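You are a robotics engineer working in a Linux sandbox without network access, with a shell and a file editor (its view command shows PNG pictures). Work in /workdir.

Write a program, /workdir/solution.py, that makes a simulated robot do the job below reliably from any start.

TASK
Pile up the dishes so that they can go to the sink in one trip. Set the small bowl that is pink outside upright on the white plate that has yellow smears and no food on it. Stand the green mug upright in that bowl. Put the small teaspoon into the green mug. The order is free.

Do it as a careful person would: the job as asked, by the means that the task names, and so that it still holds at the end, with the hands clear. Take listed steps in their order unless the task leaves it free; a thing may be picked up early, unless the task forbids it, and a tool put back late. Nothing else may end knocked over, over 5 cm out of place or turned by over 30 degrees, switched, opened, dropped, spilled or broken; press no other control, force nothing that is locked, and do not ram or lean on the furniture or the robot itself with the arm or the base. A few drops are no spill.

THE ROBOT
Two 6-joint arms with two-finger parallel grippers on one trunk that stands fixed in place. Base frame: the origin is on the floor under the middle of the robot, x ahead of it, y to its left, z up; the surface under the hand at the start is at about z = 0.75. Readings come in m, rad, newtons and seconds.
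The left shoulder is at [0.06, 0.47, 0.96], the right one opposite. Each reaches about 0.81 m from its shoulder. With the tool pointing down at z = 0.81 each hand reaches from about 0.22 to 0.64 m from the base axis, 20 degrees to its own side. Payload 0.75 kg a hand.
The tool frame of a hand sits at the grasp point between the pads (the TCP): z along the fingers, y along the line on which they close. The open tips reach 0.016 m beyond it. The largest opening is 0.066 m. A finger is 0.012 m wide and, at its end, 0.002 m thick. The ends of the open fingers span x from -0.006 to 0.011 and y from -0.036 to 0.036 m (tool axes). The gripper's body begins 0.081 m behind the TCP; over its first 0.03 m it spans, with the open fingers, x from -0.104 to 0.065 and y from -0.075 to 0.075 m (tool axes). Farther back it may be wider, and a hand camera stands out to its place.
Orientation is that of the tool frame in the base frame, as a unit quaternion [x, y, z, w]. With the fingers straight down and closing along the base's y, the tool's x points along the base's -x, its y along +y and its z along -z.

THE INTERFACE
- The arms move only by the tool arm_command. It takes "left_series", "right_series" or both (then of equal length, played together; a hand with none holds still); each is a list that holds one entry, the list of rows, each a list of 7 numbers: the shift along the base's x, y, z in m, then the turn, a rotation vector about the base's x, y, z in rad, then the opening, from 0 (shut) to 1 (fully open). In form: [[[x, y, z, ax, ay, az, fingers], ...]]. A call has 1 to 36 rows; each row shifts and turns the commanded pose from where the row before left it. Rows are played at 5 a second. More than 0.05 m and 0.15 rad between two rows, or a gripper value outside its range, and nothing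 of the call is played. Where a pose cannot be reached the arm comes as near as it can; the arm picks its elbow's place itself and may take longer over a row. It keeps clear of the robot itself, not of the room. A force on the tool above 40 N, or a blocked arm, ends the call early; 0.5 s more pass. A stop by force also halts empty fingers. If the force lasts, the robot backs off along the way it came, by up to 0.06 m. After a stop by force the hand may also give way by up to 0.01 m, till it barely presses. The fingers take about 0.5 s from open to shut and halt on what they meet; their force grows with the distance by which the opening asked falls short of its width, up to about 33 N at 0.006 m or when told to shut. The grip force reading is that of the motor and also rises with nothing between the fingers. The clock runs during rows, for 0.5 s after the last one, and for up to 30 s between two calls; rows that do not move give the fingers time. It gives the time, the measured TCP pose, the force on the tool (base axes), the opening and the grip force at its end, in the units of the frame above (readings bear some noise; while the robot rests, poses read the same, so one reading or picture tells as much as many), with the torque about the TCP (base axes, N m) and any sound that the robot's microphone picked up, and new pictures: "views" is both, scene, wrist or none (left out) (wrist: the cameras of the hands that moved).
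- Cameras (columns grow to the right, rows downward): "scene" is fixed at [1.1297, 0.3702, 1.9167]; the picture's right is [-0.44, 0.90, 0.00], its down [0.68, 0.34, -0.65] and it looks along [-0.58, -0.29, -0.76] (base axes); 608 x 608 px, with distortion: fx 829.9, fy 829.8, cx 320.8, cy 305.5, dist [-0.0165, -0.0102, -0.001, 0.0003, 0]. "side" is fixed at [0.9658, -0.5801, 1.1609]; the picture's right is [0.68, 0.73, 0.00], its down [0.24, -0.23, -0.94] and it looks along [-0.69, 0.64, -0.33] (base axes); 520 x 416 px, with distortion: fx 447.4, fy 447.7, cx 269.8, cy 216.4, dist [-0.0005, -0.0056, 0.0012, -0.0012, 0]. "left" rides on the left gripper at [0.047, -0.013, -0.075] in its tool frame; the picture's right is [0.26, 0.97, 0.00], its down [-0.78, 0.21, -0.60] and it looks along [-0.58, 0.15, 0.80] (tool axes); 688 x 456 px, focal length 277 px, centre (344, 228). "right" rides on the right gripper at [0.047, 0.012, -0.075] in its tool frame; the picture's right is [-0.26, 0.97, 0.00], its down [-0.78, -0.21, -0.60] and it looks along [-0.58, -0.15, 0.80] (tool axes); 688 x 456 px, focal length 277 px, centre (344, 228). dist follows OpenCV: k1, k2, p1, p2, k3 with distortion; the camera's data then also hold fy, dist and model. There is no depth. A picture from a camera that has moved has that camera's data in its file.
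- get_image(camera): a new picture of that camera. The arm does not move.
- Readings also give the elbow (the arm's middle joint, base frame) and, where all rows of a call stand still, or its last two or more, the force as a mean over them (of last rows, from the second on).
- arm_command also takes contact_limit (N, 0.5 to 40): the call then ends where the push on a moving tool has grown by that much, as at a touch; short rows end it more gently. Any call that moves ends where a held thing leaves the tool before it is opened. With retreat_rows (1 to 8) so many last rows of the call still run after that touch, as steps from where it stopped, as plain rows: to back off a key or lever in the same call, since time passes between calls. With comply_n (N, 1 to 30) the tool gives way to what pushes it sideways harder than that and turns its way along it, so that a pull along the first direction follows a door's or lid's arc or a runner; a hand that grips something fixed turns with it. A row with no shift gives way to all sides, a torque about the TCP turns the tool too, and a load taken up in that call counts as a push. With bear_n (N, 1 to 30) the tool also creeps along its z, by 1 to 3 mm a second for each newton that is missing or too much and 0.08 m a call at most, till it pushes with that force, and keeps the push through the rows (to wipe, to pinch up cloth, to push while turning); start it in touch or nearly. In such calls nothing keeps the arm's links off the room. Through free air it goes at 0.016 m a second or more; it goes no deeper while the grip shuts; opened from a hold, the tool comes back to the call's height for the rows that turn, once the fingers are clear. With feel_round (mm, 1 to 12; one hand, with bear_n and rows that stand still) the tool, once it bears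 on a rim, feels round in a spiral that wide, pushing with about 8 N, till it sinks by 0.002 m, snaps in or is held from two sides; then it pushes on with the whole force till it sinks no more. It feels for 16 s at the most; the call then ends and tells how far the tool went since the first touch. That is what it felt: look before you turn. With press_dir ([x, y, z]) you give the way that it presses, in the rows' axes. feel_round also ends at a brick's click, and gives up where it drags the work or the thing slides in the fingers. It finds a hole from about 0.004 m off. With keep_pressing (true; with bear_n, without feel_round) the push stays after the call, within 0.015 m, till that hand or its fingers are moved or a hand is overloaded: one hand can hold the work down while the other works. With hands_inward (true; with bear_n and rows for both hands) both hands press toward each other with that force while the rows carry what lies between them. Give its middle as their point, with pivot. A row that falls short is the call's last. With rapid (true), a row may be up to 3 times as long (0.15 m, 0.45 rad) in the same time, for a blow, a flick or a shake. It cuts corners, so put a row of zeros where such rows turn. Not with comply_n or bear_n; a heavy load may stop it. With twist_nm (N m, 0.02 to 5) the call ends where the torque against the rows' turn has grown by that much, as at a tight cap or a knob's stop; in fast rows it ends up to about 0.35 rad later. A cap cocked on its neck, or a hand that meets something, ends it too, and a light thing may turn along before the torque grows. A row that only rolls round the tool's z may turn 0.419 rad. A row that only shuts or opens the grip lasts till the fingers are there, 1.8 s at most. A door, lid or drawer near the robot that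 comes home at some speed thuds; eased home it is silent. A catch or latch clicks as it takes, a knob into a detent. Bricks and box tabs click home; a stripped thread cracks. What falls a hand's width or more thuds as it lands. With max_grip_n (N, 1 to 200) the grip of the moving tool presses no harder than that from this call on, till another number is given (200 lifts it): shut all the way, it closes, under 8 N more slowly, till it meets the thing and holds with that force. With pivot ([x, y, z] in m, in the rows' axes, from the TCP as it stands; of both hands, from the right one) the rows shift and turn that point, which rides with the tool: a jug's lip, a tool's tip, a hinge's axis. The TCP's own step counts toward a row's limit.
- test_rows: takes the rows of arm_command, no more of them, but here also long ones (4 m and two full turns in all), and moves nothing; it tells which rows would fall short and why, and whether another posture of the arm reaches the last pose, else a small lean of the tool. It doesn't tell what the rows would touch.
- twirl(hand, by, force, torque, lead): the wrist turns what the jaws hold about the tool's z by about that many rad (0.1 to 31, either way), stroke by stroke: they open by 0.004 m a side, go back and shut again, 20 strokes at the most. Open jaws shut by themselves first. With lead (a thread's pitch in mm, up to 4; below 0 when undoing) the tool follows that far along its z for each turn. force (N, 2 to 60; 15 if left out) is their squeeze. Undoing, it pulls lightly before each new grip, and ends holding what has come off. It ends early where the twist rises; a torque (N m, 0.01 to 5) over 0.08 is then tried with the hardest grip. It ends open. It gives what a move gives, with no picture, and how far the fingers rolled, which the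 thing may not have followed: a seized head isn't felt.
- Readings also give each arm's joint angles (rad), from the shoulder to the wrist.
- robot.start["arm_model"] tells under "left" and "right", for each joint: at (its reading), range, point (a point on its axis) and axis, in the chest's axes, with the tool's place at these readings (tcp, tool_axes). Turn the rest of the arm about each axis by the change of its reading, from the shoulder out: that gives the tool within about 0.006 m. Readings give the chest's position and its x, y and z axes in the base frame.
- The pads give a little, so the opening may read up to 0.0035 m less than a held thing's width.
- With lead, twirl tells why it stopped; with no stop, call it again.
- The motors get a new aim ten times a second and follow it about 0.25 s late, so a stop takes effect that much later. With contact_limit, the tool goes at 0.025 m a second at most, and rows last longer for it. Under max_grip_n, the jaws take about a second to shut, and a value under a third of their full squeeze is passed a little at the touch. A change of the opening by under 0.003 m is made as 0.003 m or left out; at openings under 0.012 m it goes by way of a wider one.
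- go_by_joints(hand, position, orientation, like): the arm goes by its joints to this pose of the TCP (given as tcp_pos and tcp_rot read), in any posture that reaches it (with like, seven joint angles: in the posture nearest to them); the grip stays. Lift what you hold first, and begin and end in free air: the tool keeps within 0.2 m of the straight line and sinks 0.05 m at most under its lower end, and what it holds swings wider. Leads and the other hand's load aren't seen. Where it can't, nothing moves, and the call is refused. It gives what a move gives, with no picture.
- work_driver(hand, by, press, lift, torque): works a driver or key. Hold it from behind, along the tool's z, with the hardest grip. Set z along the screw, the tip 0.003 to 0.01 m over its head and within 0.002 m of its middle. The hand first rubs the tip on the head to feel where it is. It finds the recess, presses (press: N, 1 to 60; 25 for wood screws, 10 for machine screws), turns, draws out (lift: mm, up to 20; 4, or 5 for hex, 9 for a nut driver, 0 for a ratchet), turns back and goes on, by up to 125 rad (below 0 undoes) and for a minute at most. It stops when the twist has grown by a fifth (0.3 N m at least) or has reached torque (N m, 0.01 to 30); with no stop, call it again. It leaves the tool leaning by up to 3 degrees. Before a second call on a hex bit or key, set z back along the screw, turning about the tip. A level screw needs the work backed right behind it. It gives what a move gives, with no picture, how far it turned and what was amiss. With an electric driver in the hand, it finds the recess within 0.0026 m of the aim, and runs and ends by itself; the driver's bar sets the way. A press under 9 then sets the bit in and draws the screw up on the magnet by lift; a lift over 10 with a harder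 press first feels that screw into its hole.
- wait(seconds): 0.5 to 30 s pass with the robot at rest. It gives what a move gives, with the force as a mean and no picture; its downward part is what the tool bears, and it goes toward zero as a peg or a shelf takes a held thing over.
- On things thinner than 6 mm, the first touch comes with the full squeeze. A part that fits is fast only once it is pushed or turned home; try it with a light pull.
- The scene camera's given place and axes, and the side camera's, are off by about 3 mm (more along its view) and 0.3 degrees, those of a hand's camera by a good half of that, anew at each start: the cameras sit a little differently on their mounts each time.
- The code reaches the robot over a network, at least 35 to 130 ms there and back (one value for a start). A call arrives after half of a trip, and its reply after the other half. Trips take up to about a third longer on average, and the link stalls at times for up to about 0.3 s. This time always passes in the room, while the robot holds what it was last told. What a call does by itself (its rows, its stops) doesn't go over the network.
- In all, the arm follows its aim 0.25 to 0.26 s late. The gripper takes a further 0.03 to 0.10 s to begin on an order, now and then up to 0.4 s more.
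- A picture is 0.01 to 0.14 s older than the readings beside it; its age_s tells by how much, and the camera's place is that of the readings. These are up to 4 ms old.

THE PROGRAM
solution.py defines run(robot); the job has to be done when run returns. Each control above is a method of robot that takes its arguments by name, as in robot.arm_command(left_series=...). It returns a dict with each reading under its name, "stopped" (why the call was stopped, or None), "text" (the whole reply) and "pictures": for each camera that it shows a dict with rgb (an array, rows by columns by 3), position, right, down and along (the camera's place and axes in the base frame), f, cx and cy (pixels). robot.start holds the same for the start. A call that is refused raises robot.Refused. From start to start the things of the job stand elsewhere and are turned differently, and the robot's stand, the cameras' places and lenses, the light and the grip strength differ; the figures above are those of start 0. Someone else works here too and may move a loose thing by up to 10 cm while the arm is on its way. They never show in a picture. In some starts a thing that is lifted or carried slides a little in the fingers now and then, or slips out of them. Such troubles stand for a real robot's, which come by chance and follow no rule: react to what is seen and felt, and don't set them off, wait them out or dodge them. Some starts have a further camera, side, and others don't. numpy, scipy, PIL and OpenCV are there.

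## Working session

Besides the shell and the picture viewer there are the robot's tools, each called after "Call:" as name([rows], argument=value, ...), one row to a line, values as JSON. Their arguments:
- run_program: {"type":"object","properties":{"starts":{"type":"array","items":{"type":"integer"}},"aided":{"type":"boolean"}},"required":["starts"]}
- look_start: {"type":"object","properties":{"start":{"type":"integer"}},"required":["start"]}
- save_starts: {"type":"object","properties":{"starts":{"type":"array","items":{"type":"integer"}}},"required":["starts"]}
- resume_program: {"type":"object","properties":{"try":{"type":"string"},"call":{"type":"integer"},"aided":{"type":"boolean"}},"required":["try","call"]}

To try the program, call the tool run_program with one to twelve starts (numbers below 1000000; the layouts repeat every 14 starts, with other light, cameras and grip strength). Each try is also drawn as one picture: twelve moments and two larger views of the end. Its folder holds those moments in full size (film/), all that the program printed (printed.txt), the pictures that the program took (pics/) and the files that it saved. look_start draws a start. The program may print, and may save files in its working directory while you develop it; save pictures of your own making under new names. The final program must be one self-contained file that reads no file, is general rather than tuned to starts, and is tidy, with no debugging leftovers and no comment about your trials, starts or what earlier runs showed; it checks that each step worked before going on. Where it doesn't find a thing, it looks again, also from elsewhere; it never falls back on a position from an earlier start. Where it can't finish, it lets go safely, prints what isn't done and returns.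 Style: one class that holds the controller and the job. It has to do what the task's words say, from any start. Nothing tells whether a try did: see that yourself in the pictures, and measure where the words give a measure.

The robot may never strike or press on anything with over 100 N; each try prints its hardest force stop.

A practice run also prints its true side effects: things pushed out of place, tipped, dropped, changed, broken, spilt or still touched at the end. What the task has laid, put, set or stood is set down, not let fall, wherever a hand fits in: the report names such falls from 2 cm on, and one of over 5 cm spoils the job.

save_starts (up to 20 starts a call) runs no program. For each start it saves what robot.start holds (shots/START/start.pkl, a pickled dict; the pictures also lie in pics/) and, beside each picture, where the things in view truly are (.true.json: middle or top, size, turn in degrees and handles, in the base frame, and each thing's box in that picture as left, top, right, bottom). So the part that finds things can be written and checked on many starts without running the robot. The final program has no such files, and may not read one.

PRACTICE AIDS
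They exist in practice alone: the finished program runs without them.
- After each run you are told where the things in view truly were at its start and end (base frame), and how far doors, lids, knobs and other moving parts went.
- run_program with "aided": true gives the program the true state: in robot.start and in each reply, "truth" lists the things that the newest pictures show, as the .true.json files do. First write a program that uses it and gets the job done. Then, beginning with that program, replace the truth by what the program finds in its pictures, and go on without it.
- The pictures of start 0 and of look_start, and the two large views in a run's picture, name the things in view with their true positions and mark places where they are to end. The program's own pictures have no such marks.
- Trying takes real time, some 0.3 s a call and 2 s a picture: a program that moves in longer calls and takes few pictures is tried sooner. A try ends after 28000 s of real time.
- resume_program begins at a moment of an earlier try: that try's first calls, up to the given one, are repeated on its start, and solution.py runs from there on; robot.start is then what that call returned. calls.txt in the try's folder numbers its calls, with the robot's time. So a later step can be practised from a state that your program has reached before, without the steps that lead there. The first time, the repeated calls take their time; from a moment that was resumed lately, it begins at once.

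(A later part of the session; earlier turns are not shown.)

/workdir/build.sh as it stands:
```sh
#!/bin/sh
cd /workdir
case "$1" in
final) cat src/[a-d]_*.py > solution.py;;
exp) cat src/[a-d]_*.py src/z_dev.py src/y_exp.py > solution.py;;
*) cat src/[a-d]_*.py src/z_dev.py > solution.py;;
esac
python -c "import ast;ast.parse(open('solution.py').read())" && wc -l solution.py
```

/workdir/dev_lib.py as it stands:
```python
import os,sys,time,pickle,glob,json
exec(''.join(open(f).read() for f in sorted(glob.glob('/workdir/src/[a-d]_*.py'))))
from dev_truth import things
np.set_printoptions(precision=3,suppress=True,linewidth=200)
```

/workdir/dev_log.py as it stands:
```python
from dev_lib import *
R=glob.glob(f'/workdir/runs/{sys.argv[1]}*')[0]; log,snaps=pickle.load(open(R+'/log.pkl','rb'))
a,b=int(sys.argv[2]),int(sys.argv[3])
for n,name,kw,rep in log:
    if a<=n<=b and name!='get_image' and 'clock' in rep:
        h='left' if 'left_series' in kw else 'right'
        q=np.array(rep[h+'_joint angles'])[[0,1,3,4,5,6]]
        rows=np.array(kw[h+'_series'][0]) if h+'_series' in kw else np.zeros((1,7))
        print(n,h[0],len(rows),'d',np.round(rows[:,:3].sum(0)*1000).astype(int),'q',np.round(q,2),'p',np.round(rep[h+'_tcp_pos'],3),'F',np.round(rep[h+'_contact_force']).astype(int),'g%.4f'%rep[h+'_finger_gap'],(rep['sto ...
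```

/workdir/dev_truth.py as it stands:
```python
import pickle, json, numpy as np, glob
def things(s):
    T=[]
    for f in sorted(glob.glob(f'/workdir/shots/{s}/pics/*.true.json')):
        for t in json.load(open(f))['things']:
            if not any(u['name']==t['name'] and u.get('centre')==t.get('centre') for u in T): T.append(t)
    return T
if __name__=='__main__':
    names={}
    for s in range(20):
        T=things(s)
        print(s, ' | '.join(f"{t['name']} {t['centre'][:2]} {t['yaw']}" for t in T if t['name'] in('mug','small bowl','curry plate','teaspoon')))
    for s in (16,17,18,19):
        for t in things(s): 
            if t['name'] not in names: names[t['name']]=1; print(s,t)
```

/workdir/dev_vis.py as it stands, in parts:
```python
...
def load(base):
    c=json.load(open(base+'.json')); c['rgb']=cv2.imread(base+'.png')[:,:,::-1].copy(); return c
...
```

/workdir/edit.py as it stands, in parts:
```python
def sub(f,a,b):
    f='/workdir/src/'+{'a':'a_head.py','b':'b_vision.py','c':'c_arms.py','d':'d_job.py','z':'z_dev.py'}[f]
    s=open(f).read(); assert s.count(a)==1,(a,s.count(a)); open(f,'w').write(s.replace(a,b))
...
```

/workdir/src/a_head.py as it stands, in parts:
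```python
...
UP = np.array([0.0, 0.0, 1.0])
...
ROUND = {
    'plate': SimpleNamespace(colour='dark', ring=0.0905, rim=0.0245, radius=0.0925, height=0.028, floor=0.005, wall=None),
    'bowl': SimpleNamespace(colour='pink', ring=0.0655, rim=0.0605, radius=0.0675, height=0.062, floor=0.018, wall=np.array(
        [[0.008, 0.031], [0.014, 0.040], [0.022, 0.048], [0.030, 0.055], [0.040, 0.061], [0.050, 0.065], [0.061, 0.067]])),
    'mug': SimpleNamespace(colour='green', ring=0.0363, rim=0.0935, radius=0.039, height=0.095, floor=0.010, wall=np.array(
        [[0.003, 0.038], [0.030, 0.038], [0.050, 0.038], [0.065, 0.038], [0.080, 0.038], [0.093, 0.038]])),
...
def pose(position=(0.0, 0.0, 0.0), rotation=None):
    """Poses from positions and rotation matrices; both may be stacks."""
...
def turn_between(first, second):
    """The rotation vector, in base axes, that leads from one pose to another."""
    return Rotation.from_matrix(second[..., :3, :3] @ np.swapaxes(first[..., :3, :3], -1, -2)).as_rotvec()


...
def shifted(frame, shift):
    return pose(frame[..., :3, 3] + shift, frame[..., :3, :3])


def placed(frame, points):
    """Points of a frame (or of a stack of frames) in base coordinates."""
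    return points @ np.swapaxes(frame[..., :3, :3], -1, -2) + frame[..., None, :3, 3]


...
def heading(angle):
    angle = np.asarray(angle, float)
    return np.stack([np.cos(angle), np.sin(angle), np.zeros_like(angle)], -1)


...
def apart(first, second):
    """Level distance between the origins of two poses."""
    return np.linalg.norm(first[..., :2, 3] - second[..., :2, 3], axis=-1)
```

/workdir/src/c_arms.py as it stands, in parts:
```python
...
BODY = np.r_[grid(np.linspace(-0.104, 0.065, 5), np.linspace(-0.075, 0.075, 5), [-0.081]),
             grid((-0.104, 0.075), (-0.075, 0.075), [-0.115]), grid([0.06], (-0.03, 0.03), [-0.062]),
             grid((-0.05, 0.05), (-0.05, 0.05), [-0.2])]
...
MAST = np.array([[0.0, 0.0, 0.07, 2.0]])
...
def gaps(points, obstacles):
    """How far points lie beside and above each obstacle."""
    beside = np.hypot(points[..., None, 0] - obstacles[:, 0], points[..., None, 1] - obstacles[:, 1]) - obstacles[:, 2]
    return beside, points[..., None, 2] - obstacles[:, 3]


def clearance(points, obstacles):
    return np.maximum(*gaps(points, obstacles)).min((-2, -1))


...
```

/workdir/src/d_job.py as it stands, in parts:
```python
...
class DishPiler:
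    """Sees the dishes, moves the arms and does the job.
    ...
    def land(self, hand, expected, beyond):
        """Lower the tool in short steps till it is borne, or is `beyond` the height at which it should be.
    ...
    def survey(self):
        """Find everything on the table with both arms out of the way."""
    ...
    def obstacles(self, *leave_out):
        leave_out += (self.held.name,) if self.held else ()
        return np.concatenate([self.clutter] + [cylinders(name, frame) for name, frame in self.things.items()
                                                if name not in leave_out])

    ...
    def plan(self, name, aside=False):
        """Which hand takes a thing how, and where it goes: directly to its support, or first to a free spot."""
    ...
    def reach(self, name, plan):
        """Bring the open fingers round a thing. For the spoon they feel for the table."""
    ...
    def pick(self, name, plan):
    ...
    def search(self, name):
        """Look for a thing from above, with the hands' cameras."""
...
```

```bash
cd /workdir && for x in "025_start100 197 206" "030_start119 99 112" "038_start133 145 158"; do set -- $x; echo == $1; python dev_log.py $1 $2 $3 | cut -c1-150; grep -v '^ *$' runs/$1/printed.txt | awk -v a=$2 -v b=$3 '($1+0>=a-8 && $1+0<=b+6) || /PLAN|Trouble/' | cut -c1-130; done
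```

```text
== 025_start100
197 r 13 d [  4  -2 -89] q [ 1.32  0.33  2.19 -1.25  1.31 -0.6 ] p [ 0.314 -0.218  0.903] F [-2 -3  5] g0.0070 
200 r 4 d [ -3  -7 -13] q [ 1.32  0.34  2.2  -1.25  1.3  -0.57] p [ 0.314 -0.22   0.898] F [0 4 6] g0.0070 
201 r 2 d [-2 -6 -8] q [ 1.32  0.34  2.2  -1.25  1.3  -0.57] p [ 0.314 -0.22   0.897] F [1 3 6] g0.0070 
202 r 2 d [-2 -6 -7] q [ 1.32  0.34  2.2  -1.25  1.3  -0.57] p [ 0.314 -0.22   0.897] F [0 3 6] g0.0070 
203 r 2 d [-2 -6 -7] q [ 1.32  0.34  2.2  -1.25  1.3  -0.57] p [ 0.314 -0.221  0.897] F [0 3 5] g0.0070 
204 r 2 d [ 0  0 -4] q [ 1.32  0.34  2.2  -1.25  1.3  -0.57] p [ 0.314 -0.221  0.896] F [0 2 6] g0.0070 
205 r 2 d [ 0  0 -4] q [ 1.32  0.34  2.2  -1.25  1.3  -0.57] p [ 0.314 -0.221  0.896] F [0 2 5] g0.0070 
206 r 2 d [ 0  0 -4] q [ 1.32  0.34  2.21 -1.25  1.3  -0.57] p [ 0.313 -0.221  0.896] F [0 1 5] g0.0070 
PLAN bowl right 0.03 direct elbow 1.12 tilt 20 20 
PLAN mug right 1.75 direct elbow 1.11 tilt 30 30 
PLAN spoon right 6.22 relay elbow 0.89 tilt 36 36 along -24 skew 0
PLAN spoon right 0.97 direct elbow 1.16 tilt 9 63 along -33 skew 0
Trouble: the spoon does not come to rest above its place
PLAN spoon right 1.18 direct elbow 1.13 tilt 0 72 along -33 skew 0
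189 SLIDE spoon [-11.  -4.   5.] g0.0070 T68 z1.006
193 293s look r S:bmp W:bmp e[-5, 14, 7] r[-3.2, -1.1, 6.1] g0.0070 s* (0.309 -0.203 0.997 t72)[-2 2 0 T68]
196 296s look r S:bmp W:bm e[-6, 14, 7] r[-2.8, -0.9, 6.4] g0.0070 s* (0.308 -0.202 0.959 t72)[-3 1 1 T69]
199 300s look r S:bmp W: e[-6, 14, 7] r[-2.8, -0.9, 6.4] g0.0070 s* (0.311 -0.205 0.870 t72)[-1 -0 3 T68]
208 land [10.   9.8  9.6  9.6  9.4 12.1]
212 320s SURVEY m (0.302 -0.207 0.773 t5)[1 5 -1 T3] b (0.301 -0.193 0.755 t0)[-1 6 0 T0] p (0.295 -0.196 0.750 t0)[-1 6 0 T0]
== 030_start119
99 r 6 d [ -4   0 -44] q [ 1.47 -0.06  2.52 -2.01  0.99 -0.67] p [ 0.246 -0.131  0.992] F [2 2 6] g0.0015 
102 r 14 d [  2   4 -87] q [ 1.47  0.2   2.55 -2.15  1.14 -0.37] p [ 0.246 -0.129  0.925] F [1 4 6] g0.0015 
103 r 4 d [  3  -1 -23] q [ 1.47  0.2   2.55 -2.15  1.14 -0.37] p [ 0.246 -0.13   0.925] F [0 2 8] g0.0015 
104 r 4 d [  1   0 -23] q [ 1.47  0.2   2.55 -2.15  1.14 -0.37] p [ 0.246 -0.13   0.924] F [0 3 8] g0.0015 
105 r 4 d [  1   0 -22] q [ 1.47  0.2   2.55 -2.15  1.14 -0.37] p [ 0.246 -0.13   0.924] F [2 2 6] g0.0015 
108 r 8 d [  2   0 -35] q [ 1.47  0.21  2.55 -2.16  1.14 -0.36] p [ 0.246 -0.13   0.924] F [0 1 6] g0.0015 
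109 r 5 d [  2   0 -34] q [ 1.47  0.21  2.55 -2.16  1.14 -0.36] p [ 0.246 -0.13   0.924] F [0 1 6] g0.0015 
110 r 5 d [  2   0 -34] q [ 1.47  0.21  2.55 -2.16  1.14 -0.36] p [ 0.246 -0.13   0.924] F [0 1 6] g0.0015 
111 r 5 d [  2   1 -34] q [ 1.47  0.21  2.55 -2.16  1.14 -0.36] p [ 0.246 -0.13   0.924] F [0 0 5] g0.0015 
112 r 2 d [ 0  0 -4] q [ 1.47  0.21  2.55 -2.16  1.14 -0.36] p [ 0.246 -0.13   0.924] F [0 1 6] g0.0015 
PLAN bowl right 0.06 direct elbow 1.08 tilt 20 20 
PLAN mug left 1.65 direct elbow 1.55 tilt 30 30 
PLAN spoon right 2.08 direct elbow 1.03 tilt 27 81 along -33 skew 15
93 134s look r S:bmp W: e[-5, 0, -6] r[1.2, 2.4, -2.8] g0.0015 s* (0.579 -0.152 0.777 t1)[-3 6 -9 T84]
95 SLIDE spoon [-0. -7.  4.] g0.0015 T101 z0.999
98 147s look r S:bmp W: e[5, -8, -2] r[0.7, 3.0, -4.1] g0.0015 s* (0.278 -0.125 1.004 t108)[6 -2 4 T102]
101 150s look r S:bmp W: e[5, -8, -2] r[0.7, 3.0, -4.1] g0.0015 s* (0.273 -0.126 0.964 t108)[4 -2 4 T101]
107 156s look r S:bmp W: e[5, -8, -2] r[0.7, 3.0, -4.1] g0.0015 s* (0.273 -0.125 0.897 t108)[3 -1 2 T101]
116 land [36.6 36.6 36.5 36.4 36.4 43.7]
== 038_start133
145 r 6 d [ -2   2 -40] q [ 1.45 -0.04  2.52 -2.06  1.03 -0.64] p [ 0.254 -0.132  0.996] F [3 2 7] g0.0071 
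148 r 14 d [ -1   3 -86] q [ 1.45  0.21  2.55 -2.19  1.19 -0.35] p [ 0.253 -0.132  0.932] F [2 1 7] g0.0071 
149 r 4 d [ -1   0 -25] q [ 1.45  0.21  2.55 -2.19  1.19 -0.35] p [ 0.253 -0.132  0.932] F [0 0 6] g0.0071 
150 r 4 d [  0   0 -25] q [ 1.45  0.21  2.55 -2.19  1.19 -0.35] p [ 0.253 -0.132  0.932] F [1 2 7] g0.0071 
151 r 4 d [  0   0 -25] q [ 1.45  0.21  2.55 -2.19  1.19 -0.35] p [ 0.253 -0.132  0.932] F [1 1 8] g0.0071 
154 r 9 d [  0   4 -37] q [ 1.45  0.21  2.55 -2.19  1.19 -0.35] p [ 0.253 -0.132  0.932] F [0 2 7] g0.0071 
155 r 6 d [  1   3 -37] q [ 1.45  0.21  2.55 -2.19  1.19 -0.35] p [ 0.253 -0.132  0.932] F [0 2 6] g0.0071 
156 r 6 d [  1   3 -37] q [ 1.45  0.21  2.56 -2.19  1.19 -0.35] p [ 0.253 -0.132  0.932] F [1 1 7] g0.0071 
157 r 6 d [  1   4 -37] q [ 1.45  0.21  2.56 -2.19  1.19 -0.35] p [ 0.253 -0.132  0.932] F [2 2 6] g0.0071 
158 r 2 d [ 0  0 -4] q [ 1.45  0.21  2.56 -2.19  1.19 -0.35] p [ 0.253 -0.132  0.932] F [1 1 7] g0.0071 
PLAN bowl left 0.08 direct elbow 2.17 tilt 20 20 
Trouble: injected slip
PLAN bowl right 0.07 direct elbow 1.03 tilt 20 20 
PLAN mug left 1.65 direct elbow 1.56 tilt 30 30 
PLAN spoon right 2.18 direct elbow 1.02 tilt 27 81 along -33 skew 15
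138 185s look r S:bmp W: e[3, 9, -4] r[1.6, 2.9, -2.9] g0.0075 s* (0.589 -0.140 0.774 t3)[2 13 -1 T1]
139 SLIDE spoon [16. 18. -4.] g0.0071 T60 z0.943
140 SLIDE spoon [-11.  -2.  -2.] g0.0071 T114 z1.004
144 199s look r S:bmp W:bm e[11, -1, -3] r[1.2, 3.2, -3.3] g0.0071 s* (0.292 -0.121 1.002 t108)[2 4 -1 T116]
147 201s look r S:bmp W: e[13, -2, -3] r[1.1, 3.1, -3.3] g0.0071 s* (0.291 -0.120 0.962 t108)[2 4 -3 T116]
153 208s look r S:bmp W: e[13, -2, -3] r[1.1, 3.1, -3.3] g0.0071 s* (0.290 -0.119 0.899 t108)[1 5 -5 T117]
162 land [39.4 39.3 39.2 39.1 39.  45.3]
```

```bash
cd /workdir && cat > dev_r2.py <<'E'
import pickle,re,sys
import numpy as np
exec(''.join(open(f'src/{f}').read() for f in ('a_head.py','b_vision.py','c_arms.py')))
np.set_printoptions(precision=3,suppress=True,linewidth=200)
PL=np.array([[-50,0,50.195,0.84]])
for run,n0,h in (('025_start100',203,'right'),('030_start119',110,'right'),('038_start133',156,'right'),('041_start201',12,'left')):
    log,snaps=pickle.load(open(f'runs/{run}/log.pkl','rb'))
    rep=[r for n,name,kw,r in log if n==n0][0]
    T=pose(rep[h+'_tcp_pos'],Rotation.from_quat(rep[h+'_tcp_rot']).as_matrix())
    p=placed(T,BODY); g=np.maximum(*gaps(p,PL))[:,0]; i=np.argsort(g)[:3]
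    print(run,g[i],BODY[i].tolist(),p[i[0]],'mast',clearance(p,MAST),'wrist',T[:3,3]-0.2*T[:3,2],'x',T[:3,0])
E
python dev_r2.py
```

```text
025_start100 [-0.011 -0.001  0.002] [[-0.104, 0.075, -0.081], [-0.104, 0.03749999999999999, -0.081], [-0.104, 0.075, -0.115]] [ 0.18  -0.245  0.829] mast 0.10408595773786256 wrist [ 0.141 -0.155  0.974] x [ 0.347 -0.181  0.92 ]
030_start119 [-0.005 -0.003 -0.002] [[-0.104, -0.075, -0.081], [-0.104, -0.0375, -0.081], [-0.104, 0.0, -0.081]] [ 0.123 -0.127  0.835] mast 0.09973354582345681 wrist [ 0.082 -0.239  0.963] x [0.142 0.143 0.98 ]
038_start133 [-0.002 -0.001  0.001] [[-0.104, -0.075, -0.081], [-0.104, -0.0375, -0.081], [-0.104, 0.0, -0.081]] [ 0.134 -0.126  0.838] mast 0.10424057211691473 wrist [ 0.087 -0.24   0.961] x [0.097 0.118 0.988]
041_start201 [0.028 0.031 0.032] [[0.06, -0.03, -0.062], [0.065, -0.075, -0.081], [0.02274999999999998, -0.075, -0.081]] [0.174 0.242 0.868] mast 0.10302935008235264 wrist [0.174 0.183 1.009] x [-0.259  0.966 -0.025]
```

```bash
cd /workdir && python - <<'E'
import glob,re,collections
import numpy as np
V=collections.defaultdict(list)
for f in sorted(glob.glob('runs/0[234]*/printed.txt')):
    if f[5:8]<'024': continue
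    held=None
    for l in open(f):
        if ' look ' in l or ' sight ' in l or 'SURVEY' in l:
            m=re.search(r' ([bms])\* ',l); held=m.group(1) if m else None
        if ' land [' in l and held:
            v=[float(x) for x in l.split('[')[1].replace(']','').split()]
            V[held].append((min(v),f[5:-12],l.split()[0]))
for k,v in V.items():
    a=np.array([x[0] for x in v]); print(k,len(a),np.round(np.percentile(a,[0,50,90,97,100]),1),sorted(v)[-7:])
E
```

```text
m 61 [-4.1  0.6  4.3  6.  25.8] [(4.3, '028_start112', '63'), (4.5, '040_start207', '68'), (5.1, '030_start121', '202'), (5.3, '024_start92', '79'), (5.5, '028_start115', '100'), (7.9, '030_start121', '147'), (25.8, '030_start121', '382')]
s 80 [-4.7 -1.   2.2  8.3 39. ] [(3.0, '030_start129', '110'), (3.6, '025_start106', '132'), (3.6, '025_start98', '105'), (6.5, '029_start7', '66'), (9.4, '025_start100', '208'), (36.4, '030_start119', '116'), (39.0, '038_start133', '162')]
b 51 [-3.2 -0.6  0.3  2.4  7.1] [(0.3, '028_start118', '31'), (0.3, '040_start202', '29'), (0.4, '030_start129', '32'), (1.0, '038_start131', '36'), (1.8, '040_start204', '37'), (3.1, '028_start107', '30'), (7.1, '025_start96', '33')]
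```

```bash
cd /workdir && cat edit.py && grep -n "MAST" src/*.py && python - <<'E'
from edit import sub
sub('c', """MAST = np.array([[0.0, 0.0, 0.07, 2.0]])
""", """# The robot's own mast, and the platform on which its arms stand, with its straight edge at x = 0.2.
OWN_BODY = np.array([[0.0, 0.0, 0.07, 2.0], [-50.0, 0.0, 50.2, 0.85]])
""")
sub('d', "self.backdrop, self.clutter = None, MAST", "self.backdrop, self.clutter = None, OWN_BODY")
sub('d', "view, np.r_[MAST, clutter]", "view, np.r_[OWN_BODY, clutter]")
sub('d', """        self.land(hand, goal[2, 3] + 0.007 * (support == 'mug'), 0.0)
""", """        if self.land(hand, goal[2, 3] + 0.007 * (support == 'mug'), 0.0) > 0.015:
            raise RuntimeError(f'the {name} does not go down into its place')
""")
sub('d', """        self.held = None
        self.spoon_put = False
""", """        self.held, self.tried = None, []
        self.spoon_put = False
""")
sub('d', """            first = first[0] + risks * (1.0 if way == 'direct' else 0.5)
""", """            first = first[0] + risks * (1.0 if way == 'direct' else 0.5) + self.repeats(hand, self.things[name] @ takes)
""")
sub('d', """    def cheapest(self, way, name, goals, onward):
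""", """    def repeats(self, hand, tools):
        \"\"\"How often this hand has already tried grasps like these.\"\"\"
        return sum(np.exp(-(apart(tools, tried) / 0.04) ** 2 - np.square(turn_between(tools, tried) / 0.5).sum(-1))
                   for which, tried in self.tried if which == hand)

    def cheapest(self, way, name, goals, onward):
""")
sub('d', """        self.reach(name, plan)
        self.pick(name, plan)
""", """        self.tried.append((plan.hand, self.things[name] @ plan.take))
        self.reach(name, plan)
        self.pick(name, plan)
""")
E
cat dev_plan4.py | head -60
```

```text
def sub(f,a,b):
    f='/workdir/src/'+{'a':'a_head.py','b':'b_vision.py','c':'c_arms.py','d':'d_job.py','z':'z_dev.py'}[f]
    s=open(f).read(); assert s.count(a)==1,(a,s.count(a)); open(f,'w').write(s.replace(a,b))
def cut(f,a,b,new):
    f='/workdir/src/'+{'a':'a_head.py','b':'b_vision.py','c':'c_arms.py','d':'d_job.py','z':'z_dev.py'}[f]
    s=open(f).read(); assert s.count(a)==1,(a,s.count(a)); i=s.index(a); k=s.index(b,i) if b else len(s); open(f,'w').write(s[:i]+new+s[k:])
src/c_arms.py:106:MAST = np.array([[0.0, 0.0, 0.07, 2.0]])
src/d_job.py:26:        self.backdrop, self.clutter = None, MAST
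src/d_job.py:266:        self.backdrop, self.clutter = view, np.r_[MAST, clutter]
from dev_lib import *
from multiprocessing import Pool
class R: pass
def one(s):
    rng=np.random.default_rng(s)
    r=R(); r.start=pickle.load(open(f'shots/{s}/start.pkl','rb'))
    r.get_image=lambda camera: r.start
    j=DishPiler(r); j.park=lambda h:None; j.survey(); out='%2d'%s
    for n in ('bowl','mug'):
        for k in range(3):
            p=j.plan(n); j.things[n]=p.goal
            if (p.way=='direct'): break
    s0=j.things['spoon']
    for k in range(10):
        while True:
            f=pose(s0[:3,3]+heading(rng.uniform(0,7))*rng.uniform(0.0,0.1),about('z',rng.uniform(0,7)))
            if clearance(placed(f,SPOON*(1,0,0))-UP,j.obstacles('spoon'))>0.01: break
        j.things['spoon']=f
        try:
            p=j.plan('spoon'); out+=' %4.1f%s'%(p.cost,{'direct':' ','relay':'R','rake':'K'}[p.way])
            if p.way=='rake' or p.cost>12: out+='(%.2f %.2f %.0f)'%(*f[:2,3],np.degrees(yaw_of(f)))
        except RuntimeError: out+=' NONE(%.2f %.2f %.0f | %.2f %.2f)'%(*f[:2,3],np.degrees(yaw_of(f)),*j.things['plate'][:2,3])
    return out
if __name__=='__main__':
    with Pool(2) as p: print('\n'.join(p.map(one,map(int,sys.argv[1:]))))
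```

```bash
cd /workdir && ./build.sh && python dev_n1.py 2>&1 | tail -30 | cut -c1-160; cat > dev_plan5.py <<'E'
from dev_lib import *
from multiprocessing import Pool
class R: pass
def one(s):
    rng=np.random.default_rng(s)
    r=R(); r.start=pickle.load(open(f'shots/{s}/start.pkl','rb'))
    r.get_image=lambda camera: r.start
    j=DishPiler(r); j.park=lambda h:None; j.survey(); out='%2d'%s
    T0=dict(j.things)
    for k,mv in enumerate((None,'bowl','plate','plate')):
        j.things=dict(T0)
        if mv:
            for _ in range(500):
                f=shifted(T0[mv],heading(rng.uniform(2,4.3))*rng.uniform(0.03,0.1))
                if f[0,3]>0.18+ROUND[mv].radius and clearance(f[None,:3,3]-UP,j.obstacles(mv)[np.r_[0,2:len(j.obstacles(mv))]])>ROUND[mv].radius: j.things[mv]=f; break
        out+=' |'+(' %s(%.2f %.2f)'%(mv[0],*j.things[mv][:2,3]) if mv else '')
        for n in ('bowl','mug','spoon'):
            for _ in range(3):
                try: p=j.plan(n)
                except RuntimeError: out+=' NONE'; break
                out+=' %.1f%s'%(p.cost,'R'*(p.way!='direct')); j.things[n]=p.goal
                if p.way=='direct': break
    return out
if __name__=='__main__':
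    with Pool(2) as p: print('\n'.join(p.map(one,map(int,sys.argv[1:]))))
E
time python dev_plan5.py 0 1 2 3 4 5 6 7 8 9 10 11 12 13
```

```text
1706 solution.py
bowl 017_start88 30 [0.403 0.224] [0.407 0.25 ] d 0.026 D 0.422->0.411 R 0.478 yaw 0
bowl 017_start88 28 [0.394 0.157] [0.402 0.212] d 0.056 D 0.458->0.428 R 0.454 yaw -1
bowl 025_start105 7 [0.257 0.155] [0.271 0.092] d 0.065 D 0.372->0.433 R 0.286 yaw 2
bowl 013_start38 7 [ 0.278 -0.033] [ 0.313 -0.109] d 0.084 D 0.488->0.441 R 0.331 yaw 1
bowl 012_start4 7 [0.412 0.218] [0.466 0.254] d 0.065 D 0.433->0.460 R 0.531 yaw -3
bowl 015_start57 4 [0.316 0.138] [0.371 0.115] d 0.060 D 0.419->0.472 R 0.388 yaw 1
bowl 007_start10 7 [ 0.278 -0.033] [ 0.316 -0.061] d 0.047 D 0.488->0.483 R 0.322 yaw 2
bowl 014_start52 7 [ 0.278 -0.033] [ 0.344 -0.02 ] d 0.067 D 0.488->0.532 R 0.345 yaw -4
bowl 015_start54 7 [0.432 0.154] [0.406 0.062] d 0.096 D 0.488->0.535 R 0.411 yaw -1
bowl 013_start40 7 [0.432 0.154] [0.528 0.171] d 0.097 D 0.488->0.555 R 0.555 yaw -3
mug 017_start87 56 [0.504 0.168] [0.499 0.217] d 0.049 D 0.537->0.507 R 0.544 yaw -2
mug 017_start94 37 [ 0.519 -0.212] [ 0.51  -0.178] d 0.035 D 0.527->0.536 R 0.540 yaw 0
mug 016_start70 36 [0.492 0.008] [0.438 0.017] d 0.055 D 0.633->0.590 R 0.438 yaw 0
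mug 016_start47 38 [0.454 0.084] [0.511 0.06 ] d 0.062 D 0.552->0.610 R 0.515 yaw 4
mug 014_start51 36 [ 0.556 -0.052] [ 0.55  -0.086] d 0.035 D 0.649->0.623 R 0.557 yaw 0
mug 016_start76 38 [0.649 0.147] [0.595 0.141] d 0.054 D 0.672->0.628 R 0.611 yaw 0
mug 031_start121 38 [0.566 0.007] [0.485 0.001] d 0.081 D 0.686->0.633 R 0.485 yaw 3
mug 014_start51 34 [0.566 0.007] [ 0.556 -0.051] d 0.059 D 0.686->0.649 R 0.558 yaw -2
mug 028_start109 40 [0.643 0.088] [0.57  0.062] d 0.077 D 0.697->0.653 R 0.573 yaw -2
mug 014_start46 39 [0.589 0.112] [0.63  0.145] d 0.053 D 0.639->0.656 R 0.646 yaw 4
mug 012_start8 36 [ 0.648 -0.099] [ 0.643 -0.154] d 0.055 D 0.695->0.663 R 0.661 yaw -1
mug 016_start64 43 [ 0.648 -0.099] [ 0.598 -0.06 ] d 0.063 D 0.695->0.676 R 0.601 yaw 1
mug 030_start121 40 [0.566 0.007] [0.643 0.062] d 0.095 D 0.686->0.712 R 0.646 yaw 2
mug 017_start92 43 [ 0.648 -0.099] [ 0.638 -0.034] d 0.066 D 0.695->0.724 R 0.639 yaw -9
mug 031_start127 48 [ 0.606 -0.073] [ 0.701 -0.076] d 0.095 D 0.675->0.752 R 0.705 yaw 3
spoon 015_start59 104 [ 0.471 -0.298] [ 0.424 -0.311] d 0.049 D 0.446->0.397 R 0.526 yaw 5
spoon 015_start58 69 [ 0.617 -0.111] [ 0.53  -0.154] d 0.097 D 0.663->0.566 R 0.552 yaw 1
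spoon 016_start74 68 [ 0.541 -0.087] [ 0.579 -0.12 ] d 0.050 D 0.615->0.626 R 0.591 yaw 8
spoon 028_start112 70 [ 0.644 -0.107] [ 0.554 -0.084] d 0.093 D 0.688->0.627 R 0.560 yaw 12
spoon 025_start106 91 [ 0.621 -0.366] [ 0.669 -0.294] d 0.087 D 0.571->0.634 R 0.731 yaw -1
 0 | 0.6 1.7 8.7R 1.3 | b(0.38 0.21) 0.1 1.7 8.7R 1.3 | p(0.28 -0.02) 0.6 1.7 8.5R 1.2 | p(0.27 -0.06) 0.8 1.7 8.6R 1.2
 1 | 0.1 3.1 0.9 | b(0.26 0.17) 0.4 3.1 0.9 | p(0.30 -0.19) 0.1 3.1 0.9 | p(0.32 -0.15) 0.1 3.1 0.8
 2 | 0.1 1.8 7.2R 1.9 | b(0.31 0.07) 0.1 1.8 7.2R 1.9 | p(0.28 -0.22) 0.1 1.9 6.3R 1.0 | p(0.28 -0.18) 0.1 1.8 7.1R 2.2
 3 | 0.3 3.5 7.6R 2.7 | b(0.26 0.22) 0.3 3.5 7.6R 2.7 | p(0.32 -0.18) 1.0 5.2R 1.2 6.9R 3.2 | p(0.34 -0.08) 0.1 1.8 6.3R 3.0
 4 | 0.0 1.6 5.7R 1.2 | b(0.37 0.17) 0.0 1.6 5.7R 1.2 | p(0.33 -0.06) 0.0 1.6 5.1R 2.4 | p(0.29 -0.04) 0.0 1.6 4.1R 1.5
 5 | 1.9 1.8 2.2 | b(0.32 0.19) 1.2 1.8 2.2 | p(0.33 -0.12) 2.3 1.7 0.8 | p(0.35 -0.06) 3.1 1.6 1.1
 6 | 0.0 2.7 6.6R 2.4 | b(0.28 0.23) 0.0 2.7 6.6R 2.4 | p(0.29 -0.01) 0.0 2.7 6.6R 2.4 | p(0.27 -0.04) 0.0 3.2 6.4R 2.2
 7 | 0.1 1.7 2.8 | b(0.26 0.15) 0.1 1.7 2.8 | p(0.27 -0.15) 0.5 2.3 2.3 | p(0.27 -0.15) 0.5 2.3 2.3
 8 | 0.3 5.6 5.9R 1.3 | b(0.26 0.12) 0.2 5.6 5.9R 1.3 | p(0.29 -0.20) 0.3 5.6 5.6R 1.4 | p(0.32 -0.18) 0.3 5.6 5.7R 1.6
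 9 | 1.5 2.5 1.5 | b(0.30 0.15) 0.3 2.5 1.5 | p(0.28 -0.13) 0.1 2.6 1.1 | p(0.28 -0.18) 1.5 2.6 1.6
10 | 0.0 1.1 1.5 | b(0.25 -0.07) 0.0 1.1 1.5 | p(0.31 -0.34) 0.0 1.1 1.5 | p(0.30 -0.31) 0.0 1.1 1.5
11 | 0.0 3.8 1.2 | b(0.38 0.19) 0.0 3.8 1.2 | p(0.28 -0.11) 0.0 3.8 1.2 | p(0.28 -0.07) 0.0 3.9 1.2
12 | 0.4 1.6 2.9 | b(0.35 0.22) 0.1 1.6 2.9 | p(0.29 -0.07) 0.4 1.6 2.9 | p(0.29 -0.07) 0.4 1.6 2.9
13 | 0.1 1.7 4.5R 1.6 | b(0.28 0.15) 0.0 1.7 4.5R 1.6 | p(0.30 -0.10) 0.1 1.7 4.3R 1.3 | p(0.28 0.01) 0.1 1.7 4.8R 1.4
real	0m36.668s
user	1m0.262s
sys	0m3.872s
```

Call:
resume_program(try="039_start201", call=45, aided=true)

```text
start 201: the program ran to its end; ended at 217 s after 107 calls; force stops 0; side effects: none; picture: runs/043_start201/film.png
truly, at the start (base frame, m): small bowl middle [0.389, 0.251, 0.781], turned 11.0 degrees; curry plate middle [0.382, -0.108, 0.764], turned -100.0 degrees; mug middle [0.454, 0.084, 0.797], turned -3.0 degrees; teaspoon middle [0.619, -0.108, 0.757], turned 7.0 degrees; tumbler middle [0.53, 0.345, 0.796], turned -90.0 degrees; toothpick holder middle [0.279, -0.311, 0.764], turned -46.0 degrees; holder cap middle [0.255, -0.334, 0.764], turned -49.0 degrees; mug middle [0.665, 0.325, 0.797], turned 110.0 degrees; bread crumb middle [0.61, 0.2, 0.752], turned -90.0 degrees; bread crumb middle [0.617, 0.211, 0.752], turned 10.0 degrees
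truly, at the end (base frame, m): small bowl middle [0.383, -0.11, 0.786], turned 53.0 degrees; curry plate middle [0.382, -0.108, 0.764], turned -100.0 degrees; mug middle [0.389, -0.117, 0.821], turned -49.0 degrees; teaspoon middle [0.357, -0.091, 0.843], turned -37.0 degrees; jug lid middle [0.482, -0.552, 0.97], turned 28.0 degrees; water jug middle [0.46, -0.564, 0.859], turned 28.0 degrees; holder cap middle [0.255, -0.334, 0.764], turned -49.0 degrees; toothpick holder middle [0.279, -0.311, 0.764], turned -46.0 degrees; yoghurt plate middle [0.296, -0.655, 0.764], turned -15.0 degrees; jug lid middle [0.551, -0.72, 0.997], turned 2.0 degrees; tumbler middle [0.53, 0.345, 0.796], turned -90.0 degrees; water jug middle [0.529, -0.721, 0.869], turned 2.0 degrees
                                                                                                                                                                                                                                                                                                                                                                                                                                                                                                                                                                                                                                                                                                                                                                                                                                                                                                                                                                                                                                                                                                                                                                                                                                                                                                                                                                                                                                                                                                                                                                                                                                                                                    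                                                                                                                                                                                                                                                                                                                                                                                                                                                                                                                                                                                                                                                                                                                                                                                                                                      
TILTS {'b': 0, 'p': 0, 'm': 3, 's': 68}
END calls 107 clock 216.7 cpu 15
```

Call:
run_program(starts=[119,133,100,105], aided=true)

```text
start 119: the program ran to its end; ended at 172 s after 116 calls; force stops 0; side effects: none; picture: runs/044_start119/film.png
truly, at the start (base frame, m): small bowl middle [0.257, 0.155, 0.781], turned 170.0 degrees; curry plate middle [0.286, -0.118, 0.764], turned -103.0 degrees; mug middle [0.519, 0.141, 0.797], turned 76.0 degrees; teaspoon middle [0.576, -0.16, 0.757], turned -46.0 degrees; tumbler middle [0.53, 0.345, 0.796], turned -90.0 degrees; toothpick holder middle [0.279, -0.311, 0.764], turned -46.0 degrees; holder cap middle [0.255, -0.334, 0.764], turned -49.0 degrees; mug middle [0.665, 0.325, 0.797], turned 110.0 degrees
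truly, at the end (base frame, m): small bowl middle [0.287, -0.117, 0.786], turned 176.0 degrees; curry plate middle [0.286, -0.118, 0.764], turned -103.0 degrees; mug middle [0.289, -0.11, 0.821], turned 76.0 degrees; teaspoon middle [0.288, -0.143, 0.846], turned 147.0 degrees; jug lid middle [0.482, -0.552, 0.97], turned 28.0 degrees; water jug middle [0.46, -0.564, 0.859], turned 28.0 degrees; holder cap middle [0.255, -0.334, 0.764], turned -49.0 degrees; toothpick holder middle [0.279, -0.311, 0.764], turned -46.0 degrees; yoghurt plate middle [0.296, -0.655, 0.764], turned -15.0 degrees; jug lid middle [0.551, -0.72, 0.997], turned 2.0 degrees; tumbler middle [0.53, 0.345, 0.796], turned -90.0 degrees
                                                                                                                                                                                                                                                                                                                                                                                                                                                                                                                                                                                                                                                                                                                                                                                                                                                                                                                                                                                                                                                                                                                                                                                                                                                                                                                                                                                                                                                                                                                                                                                                                                                                                                                                                 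                                                                                                                                                                                                                                                                                                                                                                                                                                                                                                                                                                                                                                                                                                                                                                        
TILTS {'b': 0, 'p': 0, 'm': 5, 's': 102}
END calls 116 clock 171.6 cpu 16

start 133: the program ran to its end; ended at 166 s after 114 calls; force stops 0; side effects: none; picture: runs/044_start133/film.png
truly, at the start (base frame, m): small bowl middle [0.257, 0.155, 0.781], turned 169.0 degrees; curry plate middle [0.286, -0.118, 0.764], turned -103.0 degrees; mug middle [0.519, 0.141, 0.797], turned 76.0 degrees; teaspoon middle [0.576, -0.16, 0.757], turned -47.0 degrees; toothpick holder middle [0.279, -0.311, 0.764], turned -46.0 degrees; holder cap middle [0.254, -0.334, 0.764], turned -49.0 degrees; tumbler middle [0.53, 0.345, 0.796], turned -90.0 degrees
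truly, at the end (base frame, m): small bowl middle [0.281, -0.126, 0.786], turned 172.0 degrees; curry plate middle [0.286, -0.118, 0.764], turned -103.0 degrees; mug middle [0.288, -0.12, 0.821], turned 54.0 degrees; teaspoon middle [0.281, -0.153, 0.847], turned 144.0 degrees; jug lid middle [0.482, -0.552, 0.97], turned 28.0 degrees; water jug middle [0.46, -0.564, 0.859], turned 28.0 degrees; holder cap middle [0.254, -0.334, 0.764], turned -49.0 degrees; toothpick holder middle [0.279, -0.311, 0.764], turned -46.0 degrees; yoghurt plate middle [0.296, -0.655, 0.764], turned -15.0 degrees; jug lid middle [0.551, -0.72, 0.997], turned 2.0 degrees; tumbler middle [0.53, 0.345, 0.796], turned -90.0 degrees
                                                                                                                                                                                                                                                                                                                                                                                                                                                                                                                                                                                                                                                                                                                                                                                                                                                                                                                                                                                                                                                                                                                                                                                                                                                                                                                                                                                                                                                                                                                                                                                                                                                                                                                                                 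                                                                                                                                                                                                                                                                                                                                                                                                                                                                                                                                                                                                                                                                                                                                                                        
TILTS {'b': 0, 'p': 0, 'm': 8, 's': 103}
END calls 114 clock 165.6 cpu 16

start 100: the program ran to its end; ended at 242 s after 163 calls; force stops 0; side effects: none; picture: runs/044_start100/film.png
truly, at the start (base frame, m): small bowl middle [0.35, 0.037, 0.781], turned 40.0 degrees; curry plate middle [0.296, -0.202, 0.764], turned 100.0 degrees; mug middle [0.467, 0.056, 0.797], turned 86.0 degrees; teaspoon middle [0.617, -0.111, 0.757], turned -156.0 degrees; toothpick holder middle [0.229, -0.361, 0.764], turned -46.0 degrees; holder cap middle [0.204, -0.384, 0.764], turned -49.0 degrees; tumbler middle [0.48, 0.295, 0.796], turned -90.0 degrees
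truly, at the end (base frame, m): small bowl middle [0.296, -0.198, 0.786], turned 36.0 degrees; curry plate middle [0.296, -0.202, 0.764], turned 100.0 degrees; mug middle [0.3, -0.191, 0.821], turned 68.0 degrees; teaspoon middle [0.296, -0.22, 0.842], turned 126.0 degrees; jug lid middle [0.432, -0.602, 0.97], turned 28.0 degrees; water jug middle [0.41, -0.614, 0.859], turned 28.0 degrees; holder cap middle [0.204, -0.384, 0.764], turned -49.0 degrees; toothpick holder middle [0.229, -0.361, 0.764], turned -46.0 degrees; jug lid middle [0.501, -0.77, 0.997], turned 2.0 degrees; yoghurt plate middle [0.246, -0.705, 0.764], turned -15.0 degrees; tumbler middle [0.48, 0.295, 0.796], turned -90.0 degrees
                                                                                                                                                                                                                                                                                                                                                                                                                                                                                                                                                                                                                                                                                                                                                                                                                                                                                                                                                                                                                                                                                                                                                                                                                                                                                                                                                                                                                                                                                                                                                                                                                                                                                                                                                     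                                                                                                                                                                                                                                                                                                                                                                                                                                                                                                                                                                                                                                                                                                                                                                    
TILTS {'b': 0, 'p': 0, 'm': 4, 's': 100}
END calls 163 clock 242.1 cpu 22

start 105: the program ran to its end; ended at 164 s after 105 calls; force stops 0; side effects: none; picture: runs/044_start105/film.png
truly, at the start (base frame, m): small bowl middle [0.257, 0.155, 0.781], turned 170.0 degrees; curry plate middle [0.286, -0.118, 0.764], turned -103.0 degrees; mug middle [0.519, 0.141, 0.797], turned 76.0 degrees; teaspoon middle [0.576, -0.16, 0.757], turned -46.0 degrees; tumbler middle [0.53, 0.345, 0.796], turned -90.0 degrees; toothpick holder middle [0.279, -0.311, 0.764], turned -46.0 degrees; bread crumb middle [0.61, 0.2, 0.752], turned -90.0 degrees; holder cap middle [0.255, -0.334, 0.764], turned -49.0 degrees; mug middle [0.665, 0.325, 0.797], turned 110.0 degrees
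truly, at the end (base frame, m): small bowl middle [0.284, -0.126, 0.786], turned -168.0 degrees; curry plate middle [0.286, -0.118, 0.764], turned -103.0 degrees; mug middle [0.287, -0.118, 0.821], turned 75.0 degrees; teaspoon middle [0.284, -0.145, 0.841], turned 138.0 degrees; jug lid middle [0.482, -0.552, 0.97], turned 28.0 degrees; water jug middle [0.46, -0.564, 0.859], turned 28.0 degrees; holder cap middle [0.255, -0.334, 0.764], turned -49.0 degrees; toothpick holder middle [0.279, -0.311, 0.764], turned -46.0 degrees; yoghurt plate middle [0.296, -0.655, 0.764], turned -15.0 degrees; jug lid middle [0.551, -0.72, 0.997], turned 2.0 degrees; tumbler middle [0.53, 0.345, 0.796], turned -90.0 degrees
                                                                                                                                                                                                                                                                                                                                                                                                                                                                                                                                                                                                                                                                                                                                                                                                                                                                                                                                                                                                                                                                                                                                                                                                                                                                                                                                                                                                                                                                                                                                                                                                                                                                                                                                               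                                                                                                                                                                                                                                                                                                                                                                                                                                                                                                                                                                                                                                                                                                                                                                           
TILTS {'b': 0, 'p': 0, 'm': 8, 's': 99}
END calls 105 clock 164.1 cpu 15
```

```bash
cd /workdir && mkdir -p bak && cp -r src bak/src_044 && for r in 043_start201 044_start119 044_start133 044_start100 044_start105; do echo == $r; grep -E "PLAN|Trouble|land|STOPPED" runs/$r/printed.txt | cut -c1-120; done; grep -v '^ *$' runs/044_start105/printed.txt | tail -22 | cut -c1-200; python - <<'E'
import pickle,glob,re
for f in sorted(glob.glob('runs/04[34]*/log.pkl')):
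    log,snaps=pickle.load(open(f,'rb'))
    hits=[(n,k[:5],re.sub(r'row \d+:? ?','',v)[:70]) for n,name,kw,rep in log for k,v in rep.items() if 'out of reach' in k]
    print(f[5:-8],len(hits),hits[:2])
E
```

```text
== 043_start201
PLAN bowl left 0.65 direct elbow 2.35 tilt 20 20 
30 land [12.5  9.   4.6  1.8 -0.1]
PLAN mug left 1.88 direct elbow 1.63 tilt 35 35 
61 land [9.3 4.1 1.9 0.4]
PLAN spoon right 1.96 direct elbow 0.93 tilt 27 45 along -33 skew 0
81 land [18.5 16.9 12.5 10.2  4.8  2.4  2.3  2.4]
99 land [ 2.9 -0.6]
== 044_start119
PLAN bowl left 0.10 direct elbow 2.04 tilt 20 20 
PLAN bowl right 0.04 direct elbow 1.17 tilt 20 20 
40 land [9.3 5.4 2.3 1.6 0.5 0.4]
PLAN mug left 1.68 direct elbow 1.55 tilt 30 30 
71 land [10.7  6.2  3.4  0.4  0.1]
PLAN spoon right 2.31 direct elbow 1.09 tilt 36 72 along -33 skew 15
89 land [19.4 16.5 12.3  7.8  4.6  4.6  4.6]
108 land [ 2.2 -1.3]
== 044_start133
PLAN bowl left 0.10 direct elbow 2.17 tilt 20 20 
32 land [10.8  8.4  4.2  0.2 -1.8]
PLAN mug left 1.67 direct elbow 1.47 tilt 30 30 
67 land [ 9.7  4.2  1.8  0.9 -0.1 -0.3]
PLAN spoon right 2.45 direct elbow 0.93 tilt 36 72 along -33 skew 15
87 land [17.7 16.9 14.8 11.6  8.7  7.6  7.6  7.6]
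106 land [ 3.4 -0.8]
== 044_start100
PLAN bowl right 0.08 direct elbow 1.48 tilt 20 20 
Trouble: the bowl is not where it was
PLAN bowl right 0.03 direct elbow 1.74 tilt 20 20 
41 land [10.8  6.2  2.9 -0.5]
PLAN mug right 1.88 direct elbow 1.00 tilt 30 30 
78 land [ 9.5  6.2  2.9 -0.2]
PLAN spoon right 6.80 relay elbow 0.95 tilt 27 27 along -5 skew 0
94 land [17.9 18.9 14.6  9.6  2.7  2.7  2.4  2.4]
111 land [10.8  5.9  3.8  3.1  3.1]
PLAN spoon right 2.66 direct elbow 1.02 tilt 27 45 along -33 skew -15
133 land [18.4 11.2  8.5  8.6  8.9  8.8  8.7]
155 land [ 5.8  1.6 -3.3]
== 044_start105
PLAN bowl left 0.10 direct elbow 2.03 tilt 20 20 
28 land [ 8.5  5.3  1.8 -0.5]
PLAN mug left 1.72 direct elbow 1.37 tilt 30 30 
61 land [10.1  8.5  4.8  2.6  1.   0. ]
PLAN spoon right 2.25 direct elbow 1.04 tilt 36 72 along -33 skew 15
79 land [19.5 15.3 10.3 10.2 10.1 10.3 10.2]
97 land [ 3.2 -1.8]
53 77s look l S:bmp W:bm e[-1, -1, -12] r[2.9, -1.6, -3.7] g0.0044 m* (0.279 -0.129 0.796 t1)[-2 4 -0 T2]
61 land [10.1  8.5  4.8  2.6  1.   0. ]
65 99s SURVEY m (0.285 -0.137 0.774 t6)[-1 3 -1 T6] b (0.284 -0.123 0.755 t0)[0 3 0 T0] p (0.288 -0.116 0.750 t0)[2 2 0 T0] s (0.580 -0.160 0.750 t0)[4 0 0 T0]
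UNDONE ['spoon']
PLAN spoon right 2.25 direct elbow 1.04 tilt 36 72 along -33 skew 15
68 105s look r S:bmp W:bmp e[3, 2, 9] r[1.1, 0.5, -0.8] g0.0660 s (0.580 -0.160 0.750 t0)[4 0 0 T0]
70 112s sight z0.843 s (0.586 -0.156 0.761 t5)[10 5 11 T0]
72 114s sight z0.799 s (0.588 -0.156 0.759 t5)[11 4 9 T0]
79 land [19.5 15.3 10.3 10.2 10.1 10.3 10.2]
80 121s sight z0.765 s (0.582 -0.152 0.748 t5)[6 9 -2 T0]
84 125s look r S:bmp W: e[3, 2, -7] r[1.1, 0.5, -0.8] g0.0020 s* (0.586 -0.143 0.762 t2)[6 12 0 T89]
85 SLIDE spoon [2. 8. 9.] g0.0014 T105 z0.843
86 SLIDE spoon [-3.  3. -8.] g0.0014 T101 z1.002
89 136s look r S:bmp W: e[3, 2, 9] r[1.1, 0.5, -0.8] g0.0014 s* (0.281 -0.132 1.005 t108)[2 -0 2 T101]
92 139s look r S:bmp W: e[3, 2, 9] r[1.1, 0.5, -0.8] g0.0014 s* (0.280 -0.133 0.961 t108)[1 -1 3 T101]
95 143s look r S:bmp W: e[3, 2, 9] r[1.1, 0.5, -0.8] g0.0014 s* (0.279 -0.133 0.875 t108)[-1 -1 5 T101]
97 land [ 3.2 -1.8]
101 155s SURVEY m (0.283 -0.137 0.774 t5)[-2 3 -0 T8] b (0.284 -0.124 0.755 t0)[0 2 0 T0] p (0.288 -0.116 0.750 t0)[2 2 0 T0]
104 159s look r S:bmp W:bmp e[-4, 2, 3] r[2.2, 0.3, -0.8] g0.0657 
UNDONE []
TILTS {'b': 0, 'p': 0, 'm': 8, 's': 99}
END calls 105 clock 164.1 cpu 15
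043_start201 0 []
044_start100 0 []
044_start105 0 []
044_start119 0 []
044_start133 0 []
```

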